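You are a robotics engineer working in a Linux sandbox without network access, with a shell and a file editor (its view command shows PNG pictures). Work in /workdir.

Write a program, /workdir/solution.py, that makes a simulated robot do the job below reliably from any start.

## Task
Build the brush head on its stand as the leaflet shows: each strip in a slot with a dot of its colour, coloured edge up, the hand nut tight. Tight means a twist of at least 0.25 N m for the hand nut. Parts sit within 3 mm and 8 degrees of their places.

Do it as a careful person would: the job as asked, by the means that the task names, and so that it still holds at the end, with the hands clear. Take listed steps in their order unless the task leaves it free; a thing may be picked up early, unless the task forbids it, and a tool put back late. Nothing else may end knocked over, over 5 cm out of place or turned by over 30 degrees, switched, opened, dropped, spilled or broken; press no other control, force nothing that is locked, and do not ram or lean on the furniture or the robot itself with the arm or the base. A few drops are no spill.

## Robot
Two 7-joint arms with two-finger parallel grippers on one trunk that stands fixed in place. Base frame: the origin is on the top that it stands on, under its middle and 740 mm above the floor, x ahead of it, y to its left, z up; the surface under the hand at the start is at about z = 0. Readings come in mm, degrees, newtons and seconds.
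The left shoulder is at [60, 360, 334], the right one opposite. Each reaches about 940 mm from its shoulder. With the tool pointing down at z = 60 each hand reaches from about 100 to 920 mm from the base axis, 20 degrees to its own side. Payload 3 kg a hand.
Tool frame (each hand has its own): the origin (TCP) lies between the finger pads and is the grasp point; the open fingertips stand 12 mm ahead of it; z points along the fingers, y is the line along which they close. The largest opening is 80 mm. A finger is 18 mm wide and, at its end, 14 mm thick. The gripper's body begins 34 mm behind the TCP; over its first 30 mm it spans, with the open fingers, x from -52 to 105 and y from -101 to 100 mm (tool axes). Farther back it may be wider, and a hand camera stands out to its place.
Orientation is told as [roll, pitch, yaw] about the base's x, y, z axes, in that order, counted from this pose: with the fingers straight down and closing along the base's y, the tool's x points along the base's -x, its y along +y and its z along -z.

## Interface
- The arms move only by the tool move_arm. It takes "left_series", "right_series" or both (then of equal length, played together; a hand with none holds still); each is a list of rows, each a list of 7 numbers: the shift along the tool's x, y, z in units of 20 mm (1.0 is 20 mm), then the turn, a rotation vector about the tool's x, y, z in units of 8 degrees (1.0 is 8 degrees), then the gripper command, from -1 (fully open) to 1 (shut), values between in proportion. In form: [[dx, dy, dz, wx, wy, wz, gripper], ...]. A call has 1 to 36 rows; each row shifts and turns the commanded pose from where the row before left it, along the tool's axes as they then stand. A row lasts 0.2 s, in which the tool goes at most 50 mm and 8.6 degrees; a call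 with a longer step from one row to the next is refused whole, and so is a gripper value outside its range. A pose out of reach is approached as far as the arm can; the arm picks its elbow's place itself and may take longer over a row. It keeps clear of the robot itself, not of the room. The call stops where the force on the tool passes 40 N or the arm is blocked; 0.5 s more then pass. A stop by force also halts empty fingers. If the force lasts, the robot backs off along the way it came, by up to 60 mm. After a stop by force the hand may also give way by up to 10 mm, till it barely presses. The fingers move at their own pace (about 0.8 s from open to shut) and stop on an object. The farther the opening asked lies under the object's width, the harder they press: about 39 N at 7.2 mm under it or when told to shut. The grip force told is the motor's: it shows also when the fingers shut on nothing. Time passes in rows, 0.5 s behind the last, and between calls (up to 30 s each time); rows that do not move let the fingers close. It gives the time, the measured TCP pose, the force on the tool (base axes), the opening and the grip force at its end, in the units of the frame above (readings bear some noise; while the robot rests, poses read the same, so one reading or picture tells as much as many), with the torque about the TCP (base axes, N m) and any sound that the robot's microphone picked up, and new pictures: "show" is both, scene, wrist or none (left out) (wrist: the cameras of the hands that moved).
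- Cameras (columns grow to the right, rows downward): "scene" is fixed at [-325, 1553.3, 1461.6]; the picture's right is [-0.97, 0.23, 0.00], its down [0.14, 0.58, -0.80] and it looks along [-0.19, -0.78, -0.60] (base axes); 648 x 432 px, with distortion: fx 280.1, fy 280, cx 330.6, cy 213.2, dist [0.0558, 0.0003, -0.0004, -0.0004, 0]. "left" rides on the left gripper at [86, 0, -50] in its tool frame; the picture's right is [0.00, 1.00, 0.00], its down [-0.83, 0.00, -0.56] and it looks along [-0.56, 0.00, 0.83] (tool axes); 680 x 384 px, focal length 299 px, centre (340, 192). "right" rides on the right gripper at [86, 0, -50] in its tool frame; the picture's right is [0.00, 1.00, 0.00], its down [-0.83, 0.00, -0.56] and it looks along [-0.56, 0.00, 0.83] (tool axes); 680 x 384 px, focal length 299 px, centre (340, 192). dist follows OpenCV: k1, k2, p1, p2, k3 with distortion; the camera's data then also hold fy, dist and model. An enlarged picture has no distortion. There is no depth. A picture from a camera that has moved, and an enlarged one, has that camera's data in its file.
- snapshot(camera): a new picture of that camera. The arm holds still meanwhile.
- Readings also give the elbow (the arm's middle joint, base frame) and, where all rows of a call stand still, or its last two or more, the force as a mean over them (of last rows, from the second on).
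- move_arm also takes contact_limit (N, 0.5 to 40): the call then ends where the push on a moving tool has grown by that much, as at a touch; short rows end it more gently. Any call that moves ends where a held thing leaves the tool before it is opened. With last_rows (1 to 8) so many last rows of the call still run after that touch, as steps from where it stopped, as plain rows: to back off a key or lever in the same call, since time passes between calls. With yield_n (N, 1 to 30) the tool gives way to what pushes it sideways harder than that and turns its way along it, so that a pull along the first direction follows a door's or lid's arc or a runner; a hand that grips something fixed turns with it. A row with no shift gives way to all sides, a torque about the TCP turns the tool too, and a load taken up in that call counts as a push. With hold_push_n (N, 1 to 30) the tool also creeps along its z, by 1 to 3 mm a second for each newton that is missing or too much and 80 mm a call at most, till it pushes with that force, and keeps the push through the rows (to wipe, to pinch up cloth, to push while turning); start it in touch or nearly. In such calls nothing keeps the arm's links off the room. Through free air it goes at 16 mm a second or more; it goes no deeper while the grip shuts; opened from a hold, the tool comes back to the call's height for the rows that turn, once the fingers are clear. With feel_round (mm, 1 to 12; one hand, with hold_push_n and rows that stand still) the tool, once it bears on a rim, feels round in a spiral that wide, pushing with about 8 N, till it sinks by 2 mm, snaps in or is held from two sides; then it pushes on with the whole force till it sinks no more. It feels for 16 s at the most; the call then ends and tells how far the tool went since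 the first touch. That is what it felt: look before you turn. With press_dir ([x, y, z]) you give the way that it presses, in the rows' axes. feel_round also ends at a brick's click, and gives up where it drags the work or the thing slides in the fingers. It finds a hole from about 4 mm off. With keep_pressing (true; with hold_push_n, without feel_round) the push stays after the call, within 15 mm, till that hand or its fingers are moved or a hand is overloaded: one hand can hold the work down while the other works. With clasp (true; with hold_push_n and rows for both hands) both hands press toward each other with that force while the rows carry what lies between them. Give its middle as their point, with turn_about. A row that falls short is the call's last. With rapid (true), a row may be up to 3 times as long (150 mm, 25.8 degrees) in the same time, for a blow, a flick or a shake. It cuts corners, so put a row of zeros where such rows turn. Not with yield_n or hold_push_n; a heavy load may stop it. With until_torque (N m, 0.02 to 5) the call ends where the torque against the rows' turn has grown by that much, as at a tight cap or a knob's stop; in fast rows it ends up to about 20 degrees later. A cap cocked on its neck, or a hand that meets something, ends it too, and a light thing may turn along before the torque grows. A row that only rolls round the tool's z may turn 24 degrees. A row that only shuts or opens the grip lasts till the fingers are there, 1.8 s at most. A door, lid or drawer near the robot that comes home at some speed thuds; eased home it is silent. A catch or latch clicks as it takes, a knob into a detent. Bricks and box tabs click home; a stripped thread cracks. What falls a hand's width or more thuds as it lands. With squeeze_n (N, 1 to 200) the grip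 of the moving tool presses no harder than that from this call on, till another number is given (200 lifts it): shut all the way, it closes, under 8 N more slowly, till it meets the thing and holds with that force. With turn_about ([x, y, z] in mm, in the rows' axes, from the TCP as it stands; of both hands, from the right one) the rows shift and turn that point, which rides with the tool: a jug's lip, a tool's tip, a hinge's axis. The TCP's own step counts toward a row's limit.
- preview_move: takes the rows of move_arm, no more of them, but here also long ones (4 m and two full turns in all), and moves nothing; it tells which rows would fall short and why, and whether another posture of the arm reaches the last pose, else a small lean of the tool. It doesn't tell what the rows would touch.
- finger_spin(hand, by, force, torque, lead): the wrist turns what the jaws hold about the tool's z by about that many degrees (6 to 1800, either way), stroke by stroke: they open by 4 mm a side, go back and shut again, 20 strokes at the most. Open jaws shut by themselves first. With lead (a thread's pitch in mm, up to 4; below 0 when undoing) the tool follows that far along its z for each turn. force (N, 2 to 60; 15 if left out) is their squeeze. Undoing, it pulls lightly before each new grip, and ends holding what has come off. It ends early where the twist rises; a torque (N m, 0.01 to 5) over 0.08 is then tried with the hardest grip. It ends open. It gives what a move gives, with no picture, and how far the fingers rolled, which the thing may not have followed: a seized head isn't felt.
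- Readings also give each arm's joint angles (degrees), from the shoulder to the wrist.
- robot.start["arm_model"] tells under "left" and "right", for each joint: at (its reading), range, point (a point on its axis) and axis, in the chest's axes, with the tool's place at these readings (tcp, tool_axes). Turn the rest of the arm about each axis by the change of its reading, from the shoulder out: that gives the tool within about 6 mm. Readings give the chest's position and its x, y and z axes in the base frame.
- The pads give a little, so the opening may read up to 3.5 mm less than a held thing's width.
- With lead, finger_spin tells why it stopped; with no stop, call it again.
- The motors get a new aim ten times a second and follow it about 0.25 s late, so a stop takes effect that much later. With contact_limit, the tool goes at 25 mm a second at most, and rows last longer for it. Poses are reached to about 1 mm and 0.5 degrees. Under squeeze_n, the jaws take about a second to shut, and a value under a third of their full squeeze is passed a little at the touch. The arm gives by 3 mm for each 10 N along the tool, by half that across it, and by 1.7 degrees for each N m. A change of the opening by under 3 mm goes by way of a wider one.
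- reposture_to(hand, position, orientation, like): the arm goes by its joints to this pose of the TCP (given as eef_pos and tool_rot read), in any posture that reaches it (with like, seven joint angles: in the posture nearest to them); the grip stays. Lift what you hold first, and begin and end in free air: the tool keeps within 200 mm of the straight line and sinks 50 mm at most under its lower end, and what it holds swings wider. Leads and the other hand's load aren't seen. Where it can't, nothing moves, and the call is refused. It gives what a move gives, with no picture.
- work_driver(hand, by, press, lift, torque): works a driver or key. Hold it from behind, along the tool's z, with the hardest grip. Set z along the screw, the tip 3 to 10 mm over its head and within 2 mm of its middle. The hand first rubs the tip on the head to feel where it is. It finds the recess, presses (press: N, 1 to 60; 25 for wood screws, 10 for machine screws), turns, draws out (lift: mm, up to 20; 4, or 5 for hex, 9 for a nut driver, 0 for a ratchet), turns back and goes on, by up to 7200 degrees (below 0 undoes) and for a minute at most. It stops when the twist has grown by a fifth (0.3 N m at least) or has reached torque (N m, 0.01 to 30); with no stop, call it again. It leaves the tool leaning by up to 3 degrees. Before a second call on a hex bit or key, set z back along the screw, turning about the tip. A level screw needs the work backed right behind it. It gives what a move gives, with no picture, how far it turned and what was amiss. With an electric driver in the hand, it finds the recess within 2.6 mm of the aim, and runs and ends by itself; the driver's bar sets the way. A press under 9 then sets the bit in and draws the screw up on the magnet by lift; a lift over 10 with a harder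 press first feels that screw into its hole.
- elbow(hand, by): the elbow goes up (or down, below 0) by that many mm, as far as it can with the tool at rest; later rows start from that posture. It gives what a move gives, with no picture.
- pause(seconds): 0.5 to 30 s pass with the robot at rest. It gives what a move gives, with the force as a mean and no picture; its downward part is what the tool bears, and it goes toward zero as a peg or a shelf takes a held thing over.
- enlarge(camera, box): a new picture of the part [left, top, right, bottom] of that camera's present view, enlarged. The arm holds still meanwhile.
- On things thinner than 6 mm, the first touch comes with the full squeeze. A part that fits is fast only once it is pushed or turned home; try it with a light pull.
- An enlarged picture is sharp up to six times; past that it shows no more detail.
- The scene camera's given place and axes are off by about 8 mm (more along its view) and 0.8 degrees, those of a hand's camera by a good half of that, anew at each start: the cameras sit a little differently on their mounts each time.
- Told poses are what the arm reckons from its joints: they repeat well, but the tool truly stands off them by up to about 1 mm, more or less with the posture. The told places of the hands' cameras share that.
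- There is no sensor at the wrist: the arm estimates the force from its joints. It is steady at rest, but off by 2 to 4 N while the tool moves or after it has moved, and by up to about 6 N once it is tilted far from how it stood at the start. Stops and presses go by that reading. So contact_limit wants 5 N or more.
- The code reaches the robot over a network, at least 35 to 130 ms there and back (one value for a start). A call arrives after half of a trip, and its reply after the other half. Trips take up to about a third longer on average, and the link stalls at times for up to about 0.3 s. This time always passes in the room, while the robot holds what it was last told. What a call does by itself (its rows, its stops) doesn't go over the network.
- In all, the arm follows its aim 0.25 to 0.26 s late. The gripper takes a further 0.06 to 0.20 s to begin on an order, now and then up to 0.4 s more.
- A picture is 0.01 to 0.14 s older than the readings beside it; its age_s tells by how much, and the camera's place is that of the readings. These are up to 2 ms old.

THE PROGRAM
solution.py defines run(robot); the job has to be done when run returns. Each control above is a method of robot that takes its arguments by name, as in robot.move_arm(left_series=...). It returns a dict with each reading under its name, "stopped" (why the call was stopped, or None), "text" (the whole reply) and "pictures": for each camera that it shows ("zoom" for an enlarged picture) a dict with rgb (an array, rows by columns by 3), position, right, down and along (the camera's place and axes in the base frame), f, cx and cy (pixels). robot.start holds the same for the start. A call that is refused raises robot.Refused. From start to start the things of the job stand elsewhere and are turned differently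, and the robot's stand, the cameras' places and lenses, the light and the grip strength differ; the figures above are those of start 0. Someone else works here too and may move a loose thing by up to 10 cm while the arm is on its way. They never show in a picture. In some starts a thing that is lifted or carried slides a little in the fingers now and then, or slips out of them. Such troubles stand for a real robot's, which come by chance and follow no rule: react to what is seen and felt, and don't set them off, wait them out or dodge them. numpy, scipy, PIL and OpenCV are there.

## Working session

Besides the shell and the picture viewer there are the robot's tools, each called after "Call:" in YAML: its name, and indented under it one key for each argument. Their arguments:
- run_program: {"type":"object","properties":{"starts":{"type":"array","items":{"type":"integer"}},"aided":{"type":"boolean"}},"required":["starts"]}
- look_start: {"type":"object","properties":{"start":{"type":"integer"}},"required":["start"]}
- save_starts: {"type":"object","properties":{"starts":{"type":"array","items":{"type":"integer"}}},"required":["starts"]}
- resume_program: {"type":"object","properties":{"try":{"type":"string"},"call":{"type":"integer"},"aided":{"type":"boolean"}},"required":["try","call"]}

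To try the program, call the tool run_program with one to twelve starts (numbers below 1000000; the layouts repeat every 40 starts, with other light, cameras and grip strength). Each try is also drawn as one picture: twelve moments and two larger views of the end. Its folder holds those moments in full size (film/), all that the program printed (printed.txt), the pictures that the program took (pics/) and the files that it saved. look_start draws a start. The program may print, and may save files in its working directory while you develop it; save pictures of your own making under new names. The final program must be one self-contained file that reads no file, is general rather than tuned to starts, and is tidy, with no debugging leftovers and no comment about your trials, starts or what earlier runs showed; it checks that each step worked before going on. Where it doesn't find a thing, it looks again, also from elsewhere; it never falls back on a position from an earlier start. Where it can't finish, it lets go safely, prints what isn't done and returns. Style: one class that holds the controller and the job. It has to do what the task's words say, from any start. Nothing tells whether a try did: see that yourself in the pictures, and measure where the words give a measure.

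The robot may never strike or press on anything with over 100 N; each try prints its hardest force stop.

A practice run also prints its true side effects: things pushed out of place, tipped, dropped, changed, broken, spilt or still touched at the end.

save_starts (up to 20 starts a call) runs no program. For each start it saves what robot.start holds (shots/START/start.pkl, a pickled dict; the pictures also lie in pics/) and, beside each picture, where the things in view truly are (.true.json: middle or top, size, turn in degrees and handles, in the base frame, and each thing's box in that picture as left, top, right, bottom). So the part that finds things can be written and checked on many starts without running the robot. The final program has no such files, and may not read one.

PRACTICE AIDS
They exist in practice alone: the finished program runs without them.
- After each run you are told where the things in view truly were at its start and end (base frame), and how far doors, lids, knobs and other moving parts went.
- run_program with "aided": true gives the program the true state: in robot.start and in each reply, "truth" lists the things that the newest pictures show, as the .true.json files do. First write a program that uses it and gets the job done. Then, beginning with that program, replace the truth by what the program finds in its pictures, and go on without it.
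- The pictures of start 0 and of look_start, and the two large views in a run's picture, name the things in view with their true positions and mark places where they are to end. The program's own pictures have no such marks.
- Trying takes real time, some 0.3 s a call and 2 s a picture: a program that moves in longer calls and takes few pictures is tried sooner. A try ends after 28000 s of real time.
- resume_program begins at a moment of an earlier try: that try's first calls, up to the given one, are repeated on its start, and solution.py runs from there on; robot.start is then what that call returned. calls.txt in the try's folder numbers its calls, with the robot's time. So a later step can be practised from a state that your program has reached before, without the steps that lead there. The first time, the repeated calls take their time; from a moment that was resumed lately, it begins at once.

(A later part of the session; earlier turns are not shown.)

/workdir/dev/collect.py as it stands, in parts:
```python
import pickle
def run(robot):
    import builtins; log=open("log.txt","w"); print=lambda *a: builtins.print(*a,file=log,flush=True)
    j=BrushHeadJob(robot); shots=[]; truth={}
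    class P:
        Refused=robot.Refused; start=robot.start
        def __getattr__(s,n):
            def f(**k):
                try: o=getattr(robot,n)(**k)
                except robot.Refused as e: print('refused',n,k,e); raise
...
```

Call:
run_program:
  starts: [0,22,39]
  aided: true

```text
start 0: the program ran to its end; ended at 64 s after 58 calls; force stops 0; side effects: none; picture: runs/014_start0/film.png
truly, at the start (base frame, mm): slotted hub middle [428.0, 354.0, 37.0], turned 92.0 degrees; end flange middle [203.0, 379.0, 13.0], turned 176.0 degrees; spacer ring middle [438.0, -2.0, 20.0], turned -108.0 degrees; red brush strip middle [318.0, 255.0, 37.0], turned -90.0 degrees; blue brush strip middle [318.0, -65.0, 37.0], turned -90.0 degrees; red brush strip middle [362.0, 255.0, 37.0], turned -90.0 degrees; blue brush strip middle [362.0, -65.0, 37.0], turned -90.0 degrees; red brush strip middle [406.0, 255.0, 37.0], turned -90.0 degrees; blue brush strip middle [406.0, -65.0, 37.0], turned -90.0 degrees; red brush strip middle [450.0, 255.0, 37.0], turned -90.0 degrees; blue brush strip middle [450.0, -65.0, 37.0], turned -90.0 degrees; hand nut middle [342.0, -186.0, 20.0], turned 133.0 degrees; leaflet middle [596.0, 138.0, 133.0], turned -92.0 degrees; cup hinge middle [470.0, -245.0, 31.0], turned -90.0 degrees; dressing stand middle [365.0, 95.0, 85.0], turned -90.0 degrees; cup hinge middle [470.0, -325.0, 31.0], turned -90.0 degrees
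truly, at the end (base frame, mm): slotted hub middle [428.0, 354.0, 37.0], turned 92.0 degrees; spacer ring middle [181.0, 201.0, 8.0], turned 48.0 degrees; end flange middle [203.0, 379.0, 13.0], turned 176.0 degrees; spacer ring middle [438.0, -2.0, 20.0], turned -108.0 degrees; end flange middle [143.0, -107.0, 4.0], turned -118.0 degrees; red brush strip middle [318.0, 255.0, 37.0], turned -90.0 degrees; blue brush strip middle [318.0, -65.0, 37.0], turned -90.0 degrees; red brush strip middle [362.0, 255.0, 37.0], turned -90.0 degrees; blue brush strip middle [362.0, -65.0, 37.0], turned -90.0 degrees; red brush strip middle [406.0, 255.0, 37.0], turned -90.0 degrees; blue brush strip middle [406.0, -65.0, 37.0], turned -90.0 degrees; red brush strip middle [450.0, 255.0, 37.0], turned -90.0 degrees; blue brush strip middle [450.0, -65.0, 37.0], turned -90.0 degrees; thick washer middle [250.0, 140.0, 22.0], turned -90.0 degrees; hand nut middle [342.0, -186.0, 20.0], turned 133.0 degrees; dressing stand middle [365.0, 95.0, 85.0], turned -90.0 degrees
right
left
left 0 left 14.3 [347.3, 267.7, 328.1] [-0.2, 25.9, -17.7] [17.6, -26.4, 0.1, 143.4, 0.2, 88.9, -0.1]
left 1 left 17.0 [314.3, 185.4, 222.4] [0.2, 0.8, -34.3] [33.6, -33.9, 1.1, 168.6, 0.6, 46.0, -0.2]
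left 2 left 19.6 [326.6, 113.2, 218.2] [-0.1, 25.8, -109.4] [49.8, -13.6, 2.0, 151.1, -24.7, 59.5, -41.9]
left 3 left 23.1 [387.2, 200.7, 218.9] [0.1, 25.6, 40.7] [17.6, -13.6, -0.7, 151.0, 24.9, 59.5, 41.8]
left 4 left 29.7 [395.6, 142.5, 217.9] [0.1, -4.5, 155.8] [34.0, -13.0, -1.3, 150.8, 0.7, 46.6, -172.0]
left 5 left 35.3 [309.0, 52.5, 308.4] [-0.1, 25.6, -51.2] [48.4, -8.7, 2.5, 129.5, 0.3, 84.8, -0.5]
right 0 right 42.0 [332.0, -53.8, 328.8] [0.0, 25.8, 48.6] [46.7, -7.3, 1.7, 124.8, 0.1, 88.2, -0.3]
right 1 right 44.8 [323.1, -4.9, 223.5] [-0.1, 0.6, 53.3] [54.2, -8.4, -0.7, 145.9, -0.2, 43.1, 0.3]
right 2 right 47.5 [310.3, 68.6, 218.7] [-0.2, 25.4, 128.5] [68.9, 6.6, -2.3, 127.3, -25.4, 61.1, -46.5]
right 3 right 51.3 [397.3, 4.1, 219.2] [-0.1, 25.8, -21.3] [38.0, 6.8, 2.2, 126.9, 25.3, 61.8, 46.2]
right 4 right 57.9 [345.1, 25.2, 226.3] [-0.2, 10.8, -136.7] [51.7, -6.4, 2.0, 146.9, -3.2, 29.0, -167.0]
right 5 right 63.4 [299.2, 145.1, 308.5] [0.1, 25.8, 64.9] [65.4, 19.5, -0.8, 93.0, 0.2, 93.3, -0.4]

start 22: the program ran to its end; ended at 63 s after 56 calls; force stops 0; side effects: none; picture: runs/014_start22/film.png
truly, at the start (base frame, mm): slotted hub middle [305.0, 431.0, 25.0], turned -117.0 degrees; spacer ring middle [157.0, 235.0, 8.0], turned 13.0 degrees; end flange middle [430.0, 396.0, 13.0], turned -124.0 degrees; spacer ring middle [491.0, 117.0, 15.0], turned 82.0 degrees; end flange middle [227.0, -202.0, 13.0], turned -176.0 degrees; red brush strip middle [318.0, 255.0, 37.0], turned -90.0 degrees; blue brush strip middle [318.0, -65.0, 37.0], turned -90.0 degrees; red brush strip middle [362.0, 255.0, 37.0], turned -90.0 degrees; blue brush strip middle [362.0, -65.0, 37.0], turned -90.0 degrees; red brush strip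 middle [406.0, 255.0, 37.0], turned -90.0 degrees; blue brush strip middle [406.0, -65.0, 37.0], turned -90.0 degrees; red brush strip middle [450.0, 255.0, 37.0], turned -90.0 degrees; blue brush strip middle [450.0, -65.0, 37.0], turned -90.0 degrees; thick washer middle [250.0, 140.0, 22.0], turned -90.0 degrees; hand nut middle [176.0, 113.0, 8.0], turned -53.0 degrees; leaflet middle [610.0, 95.0, 133.0], turned -90.0 degrees
truly, at the end (base frame, mm): slotted hub middle [305.0, 431.0, 25.0], turned -117.0 degrees; spacer ring middle [157.0, 235.0, 8.0], turned 13.0 degrees; end flange middle [430.0, 396.0, 13.0], turned -124.0 degrees; spacer ring middle [491.0, 117.0, 15.0], turned 82.0 degrees; end flange middle [227.0, -202.0, 13.0], turned -176.0 degrees; red brush strip middle [318.0, 255.0, 37.0], turned -90.0 degrees; blue brush strip middle [318.0, -65.0, 37.0], turned -90.0 degrees; red brush strip middle [362.0, 255.0, 37.0], turned -90.0 degrees; blue brush strip middle [362.0, -65.0, 37.0], turned -90.0 degrees; red brush strip middle [406.0, 255.0, 37.0], turned -90.0 degrees; blue brush strip middle [406.0, -65.0, 37.0], turned -90.0 degrees; red brush strip middle [450.0, 255.0, 37.0], turned -90.0 degrees; blue brush strip middle [450.0, -65.0, 37.0], turned -90.0 degrees; thick washer middle [250.0, 140.0, 22.0], turned -90.0 degrees; hand nut middle [176.0, 113.0, 8.0], turned -53.0 degrees; dressing stand middle [365.0, 95.0, 85.0], turned -90.0 degrees
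right
left
left 0 left 13.3 [348.1, 267.6, 327.9] [-0.1, 25.6, -17.7] [17.6, -26.5, 0.1, 143.5, 0.2, 88.6, -0.1]
left 1 left 16.2 [314.1, 185.3, 222.0] [0.1, 0.7, -34.5] [33.6, -33.8, 1.1, 168.6, 0.8, 45.9, -0.5]
left 2 left 18.9 [326.2, 112.1, 218.2] [-0.2, 25.8, -109.4] [49.9, -13.5, 2.0, 151.0, -24.6, 59.5, -41.8]
left 3 left 22.5 [387.3, 201.1, 218.2] [-0.1, 25.7, 40.5] [19.5, -13.6, -2.6, 151.1, 24.5, 59.3, 41.8]
left 4 left 29.2 [395.1, 142.5, 218.2] [-0.1, -4.5, 155.8] [35.4, -13.1, -2.7, 150.9, 0.0, 46.6, -171.3]
left 5 left 34.9 [309.8, 51.6, 308.3] [-0.1, 25.5, -51.0] [47.6, -8.5, 3.3, 129.4, 0.5, 84.7, -0.4]
right 0 right 40.8 [332.4, -53.4, 329.0] [0.0, 25.7, 48.4] [46.9, -7.3, 1.4, 124.8, 0.1, 88.2, -0.1]
right 1 right 43.6 [323.0, -5.3, 223.1] [0.1, 0.7, 53.3] [53.9, -8.3, -0.5, 145.8, 0.0, 43.2, 0.1]
right 2 right 46.4 [310.3, 68.7, 218.9] [0.1, 25.7, 128.4] [68.8, 6.8, -2.1, 126.9, -25.3, 61.7, -46.4]
right 3 right 50.3 [396.7, 4.8, 218.6] [-0.2, 25.6, -21.4] [39.9, 6.8, 0.5, 127.0, 25.4, 61.7, 46.4]
right 4 right 57.0 [344.7, 24.8, 225.8] [-0.1, 10.6, -136.6] [52.4, -6.4, 1.3, 146.9, -3.3, 29.1, -166.9]
right 5 right 62.5 [298.9, 144.6, 309.0] [0.1, 25.7, 64.7] [65.7, 19.4, -1.2, 93.2, 0.4, 93.2, -0.3]

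start 39: the program ran to its end; ended at 86 s after 72 calls; force stops 0; side effects: none; picture: runs/014_start39/film.png
truly, at the start (base frame, mm): slotted hub middle [424.0, 749.0, 37.0], turned -135.0 degrees; spacer ring middle [238.0, 746.0, 20.0], turned 139.0 degrees; end flange middle [124.0, 675.0, 4.0], turned 93.0 degrees; end flange middle [151.0, 474.0, 4.0], turned 107.0 degrees; red brush strip middle [318.0, 655.0, 37.0], turned -90.0 degrees; blue brush strip middle [318.0, 335.0, 37.0], turned -90.0 degrees; red brush strip middle [362.0, 655.0, 37.0], turned -90.0 degrees; blue brush strip middle [362.0, 335.0, 37.0], turned -90.0 degrees; red brush strip middle [406.0, 655.0, 37.0], turned -90.0 degrees; blue brush strip middle [406.0, 335.0, 37.0], turned -90.0 degrees; red brush strip middle [450.0, 655.0, 37.0], turned -90.0 degrees; blue brush strip middle [450.0, 335.0, 37.0], turned -90.0 degrees; thick washer middle [250.0, 540.0, 22.0], turned -90.0 degrees; hand nut middle [395.0, 234.0, 20.0], turned 20.0 degrees; cup hinge middle [470.0, 155.0, 31.0], turned -90.0 degrees; corner peg middle [490.0, -143.0, 21.0], turned -90.0 degrees
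truly, at the end (base frame, mm): slotted hub middle [424.0, 749.0, 37.0], turned -135.0 degrees; spacer ring middle [238.0, 746.0, 20.0], turned 139.0 degrees; end flange middle [124.0, 675.0, 4.0], turned 93.0 degrees; spacer ring middle [309.0, 207.0, 20.0], turned -100.0 degrees; end flange middle [151.0, 474.0, 4.0], turned 107.0 degrees; red brush strip middle [318.0, 655.0, 37.0], turned -90.0 degrees; blue brush strip middle [318.0, 335.0, 37.0], turned -90.0 degrees; red brush strip middle [362.0, 655.0, 37.0], turned -90.0 degrees; blue brush strip middle [362.0, 335.0, 37.0], turned -90.0 degrees; red brush strip middle [406.0, 655.0, 37.0], turned -90.0 degrees; blue brush strip middle [406.0, 335.0, 37.0], turned -90.0 degrees; red brush strip middle [450.0, 655.0, 37.0], turned -90.0 degrees; blue brush strip middle [450.0, 335.0, 37.0], turned -90.0 degrees; thick washer middle [250.0, 540.0, 22.0], turned -90.0 degrees; hand nut middle [395.0, 234.0, 20.0], turned 20.0 degrees; dressing stand middle [365.0, 495.0, 85.0], turned -90.0 degrees
18361622323, 409.4827763735258, 219.1509227956934], 'orientation': [0.0, 25.661611099175104, -164.9537992203572], 'like': [84.88206076350782, 49.09958949702699, -11.893454408992154, 66.49697468743251, -17.016961825304477, 54.15427644481381, -108.37234860945497]} it found no way there; nothing moved
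refused reposture_to {'hand': 'right', 'position': [291.36118361622323, 409.4827763735258, 219.1509227956934], 'orientation': [0.0, 25.661611099175104, -164.9537992203572], 'like': [84.88206076350782, 49.09958949702699, -11.893454408992154, 66.49697468743251, -17.016961825304477, 54.15427644481381, -108.37234860945497]} it found no way there; nothing moved
refused reposture_to {'hand': 'right', 'position': [291.3993324582101, 409.3408607937605, 279.1507428340408], 'orientation': [0.0, 25.661611099175104, -164.9537992203572], 'like': [84.4608265116704, 46.06331893637984, -11.151352352699972, 62.925197987435524, -16.838538630341848, 60.3659598031638, -110.58727669667357]} it found no way there; nothing moved
refused reposture_to {'hand': 'right', 'position': [291.3993324582101, 409.3408607937605, 279.1507428340408], 'orientation': [0.0, 25.661611099175104, -164.9537992203572], 'like': [84.4608265116704, 46.06331893637984, -11.151352352699972, 62.925197987435524, -16.838538630341848, 60.3659598031638, -110.58727669667357]} it found no way there; nothing moved
refused reposture_to {'hand': 'right', 'position': [291.3993324582101, 409.3408607937605, 279.1507428340408], 'orientation': [0.0, 25.661611099175104, -164.9537992203572], 'like': [84.4608265116704, 46.06331893637984, -11.151352352699972, 62.925197987435524, -16.838538630341848, 60.3659598031638, -110.58727669667357]} it found no way there; nothing moved
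refused reposture_to {'hand': 'right', 'position': [291.3993324582101, 409.3408607937605, 279.1507428340408], 'orientation': [0.0, 25.661611099175104, -164.9537992203572], 'like': [84.4608265116704, 46.06331893637984, -11.151352352699972, 62.925197987435524, -16.838538630341848, 60.3659598031638, -110.58727669667357]} it found no way there; nothing moved
right 2 right 65.2 [371.8, 377.0, 219.1] [-0.3, -4.3, 119.9] [66.3, 57.0, 0.1, 47.5, 3.4, 72.8, -54.5]
right 3 right 71.5 [377.4, 379.4, 219.8] [0.1, 25.5, -55.1] [55.9, 49.2, 10.8, 66.0, 17.7, 54.5, 108.3]
right 4 right 79.8 [345.7, 423.7, 226.8] [0.0, 10.9, -120.0] [68.4, 61.1, 4.8, 41.3, -6.6, 67.1, -167.8]
right 5 right 85.5 [249.9, 397.9, 297.8] [0.0, -4.6, 76.2] [76.5, 45.9, -1.0, 55.8, 0.7, 73.7, -0.5]
```

```bash
cd /workdir; ls runs
```

```text
002_start1
004_start0
005_start0
006_start0
007_start0
008_start0
009_start0
010_start0
011_start0
012_start0
013_start0
014_start0
014_start22
014_start39
```

```bash
cd /workdir; cat > dev/show.py <<'E'
import pickle,sys,cv2,numpy as np
def sheet(ims,cols,out,scale=1.0):
    ims=[cv2.resize(i,None,fx=scale,fy=scale,interpolation=cv2.INTER_AREA) for i in ims]
    while len(ims)%cols: ims.append(ims[0]*0)
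    cv2.imwrite(out,np.vstack([np.hstack(ims[i:i+cols]) for i in range(0,len(ims),cols)])[:,:,::-1])
if __name__=='__main__':
    d=pickle.load(open(sys.argv[1]+'/data.pkl','rb')); ims=[]
    for s in d['shots']:
        im=s['image'].copy(); cv2.putText(im,s['hand'][0]+' '+str(s['tag']),(5,25),0,0.8,(0,255,0),2); ims.append(im)
    sheet(ims,4,'pics/m1.png',0.55)
E
python3 dev/show.py runs/014_start22; sed -i 's/^def run(robot):/def run(robot):\n    import builtins; log=open("log.txt","w"); print=lambda *a: builtins.print(*a,file=log,flush=True)/' dev/collect.py; cat src/10_head.py src/20_motion.py src/30_camera.py dev/collect.py > solution.py
```

```text
(no output)
```

View /workdir/pics/m1.png

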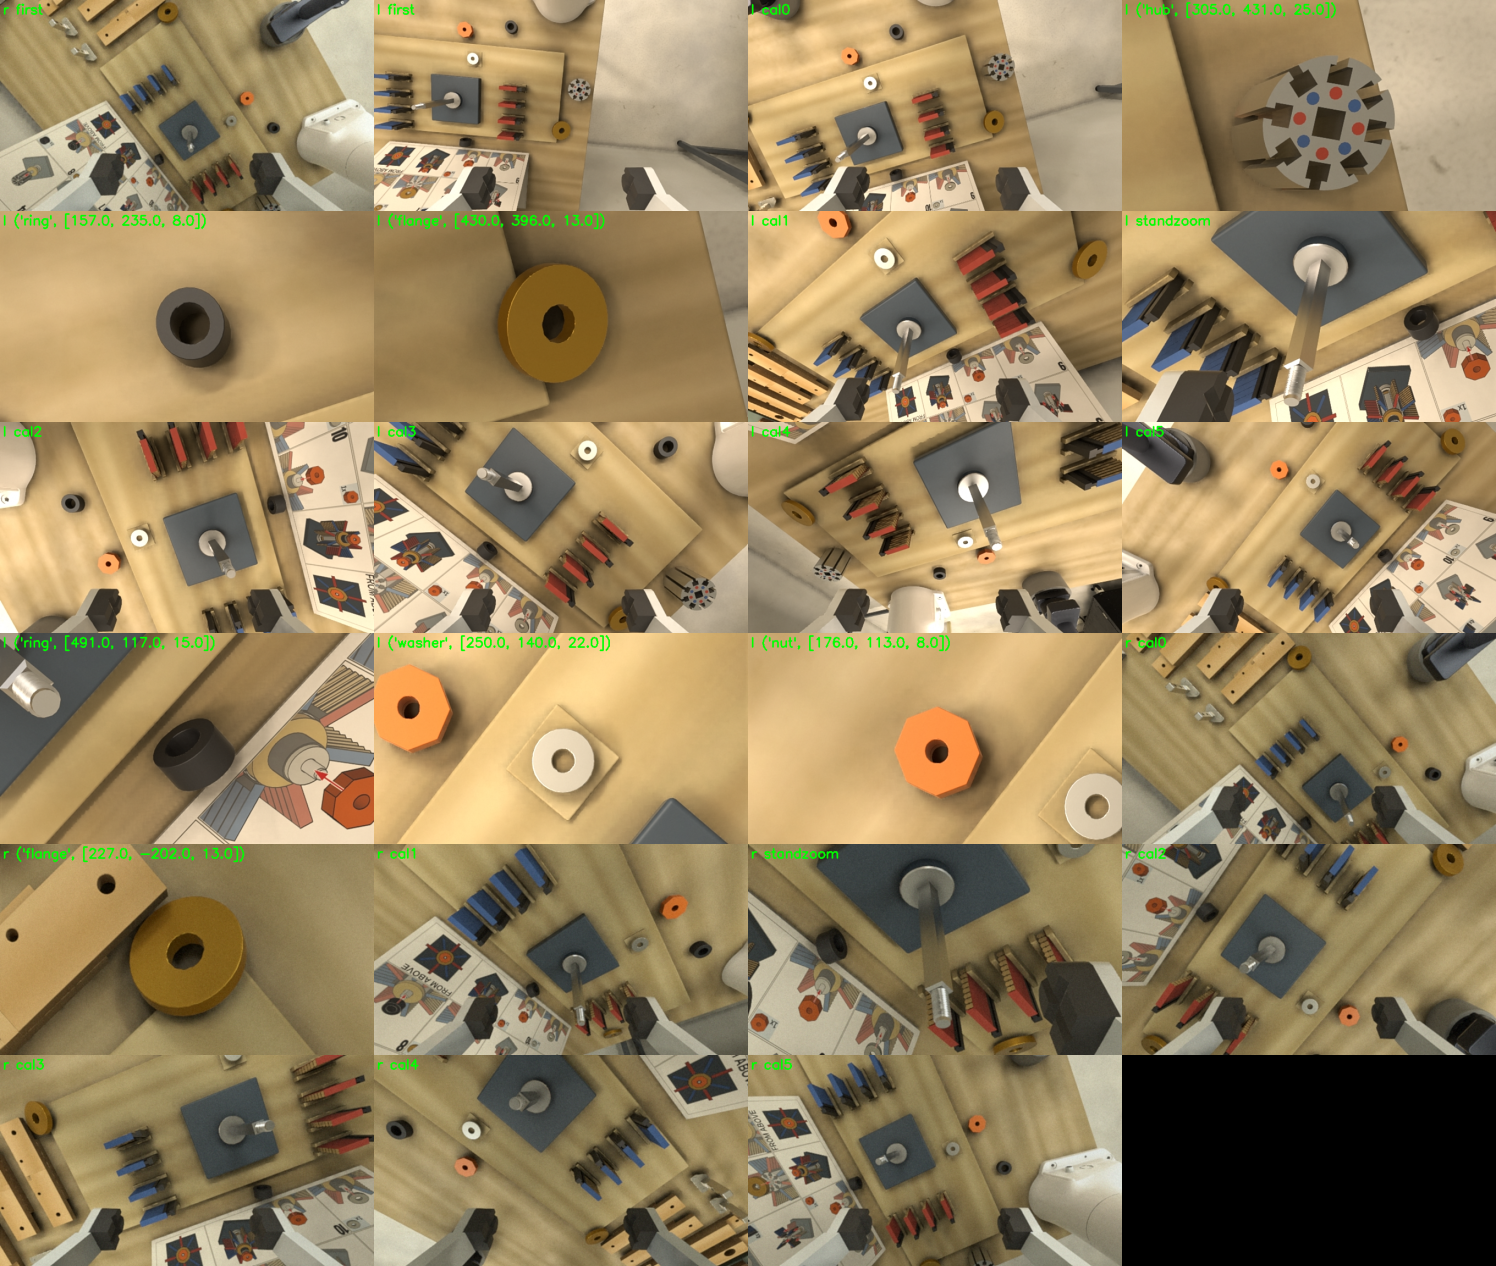

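```bash
cd /workdir; ls; ls src dev runs; cat src/10_head.py
```

```text
dev
pics
runs
shots
solution.py
src
start0
tab.py
tab2.py
dev:
base.py
collect.py
kin.py
mont.py
show.py

runs:
002_start1
004_start0
005_start0
006_start0
007_start0
008_start0
009_start0
010_start0
011_start0
012_start0
013_start0
014_start0
014_start22
014_start39

src:
10_head.py
20_motion.py
30_camera.py
"""Builds the sanding brush head on its stand with two arms and their hand cameras.

Lengths are in mm and angles in degrees; poses are 4 x 4 matrices in the base frame.
"""
from types import SimpleNamespace as Record

import cv2
import numpy as np
from scipy.spatial.transform import Rotation

HANDS = ("left", "right")
X, Y, Z = np.eye(3)
DOWN = np.diag([-1.0, 1.0, -1.0, 1.0])
PARKED = np.array([0.0, -30, 0, 80, 0, 80, 0])
CARRY_HEIGHT = 215.0

# The kit, from the leaflet and the parts' sizes. Radius and height of the round parts:
ROUND = {"ring": (16.0, 16.0), "flange": (28.0, 8.0), "hub": (29.0, 50.0), "washer": (15.0, 4.0), "nut": (20.0, 16.0)}
STRIP = np.array([58.0, 9.4, 49.0])
COLOURS = ("red", "blue")
STEPS = ("ring", "flange", "hub") + ("red",) * 4 + ("blue",) * 4 + ("flange", "ring", "washer", "nut")
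# Heights over the underside of the stand:
PLATE, COLLAR, SHOULDER, TIP = 18.0, 30.0, 126.0, 146.0
BOARD_TOP = 12.0


def shift(x=0.0, y=0.0, z=0.0):
    pose = np.eye(4)
    pose[:3, 3] = x, y, z
    return pose


def turn(axis, angle):
    pose = np.eye(4)
    pose[:3, :3] = Rotation.from_rotvec(np.multiply(axis, angle), degrees=True).as_matrix()
    return pose


def apply(pose, points):
    return points @ np.swapaxes(pose[..., :3, :3], -1, -2) + pose[..., None, :3, 3]


def unit(vectors):
    return vectors / np.maximum(np.linalg.norm(vectors, axis=-1, keepdims=True), 1e-9)


def tilt_of(pose):
    return np.degrees(np.arccos(np.clip(pose[..., 2, 2], -1, 1)))


def yaw_of(pose):
    return np.degrees(np.arctan2(pose[..., 1, 0], pose[..., 0, 0]))


def wrap(angle, period=360.0):
    return (angle + period / 2) % period - period / 2


inv = np.linalg.inv


class BrushHeadJob:
    """The controller of both arms and the job that they do."""

    def __init__(self, robot):
        self.robot = robot
        self.now = robot.start
        self.arm = {hand: self.read_arm_model(hand) for hand in HANDS}
        self.aim = {hand: self.tcp(hand) for hand in HANDS}
        self.jaw = {hand: 80.0 for hand in HANDS}
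        self.lens = {hand: np.eye(4) for hand in HANDS}
        self.mount = {hand: inv(self.tcp(hand)) @ self.told_camera(self.now["pictures"][hand]) for hand in HANDS}
        self.parked = set()
        self.held = None
        self.board = None
        self.leaflet = None
        self.stand = None
        self.loose = []
        self.built = []
        self.outlines = {}
```

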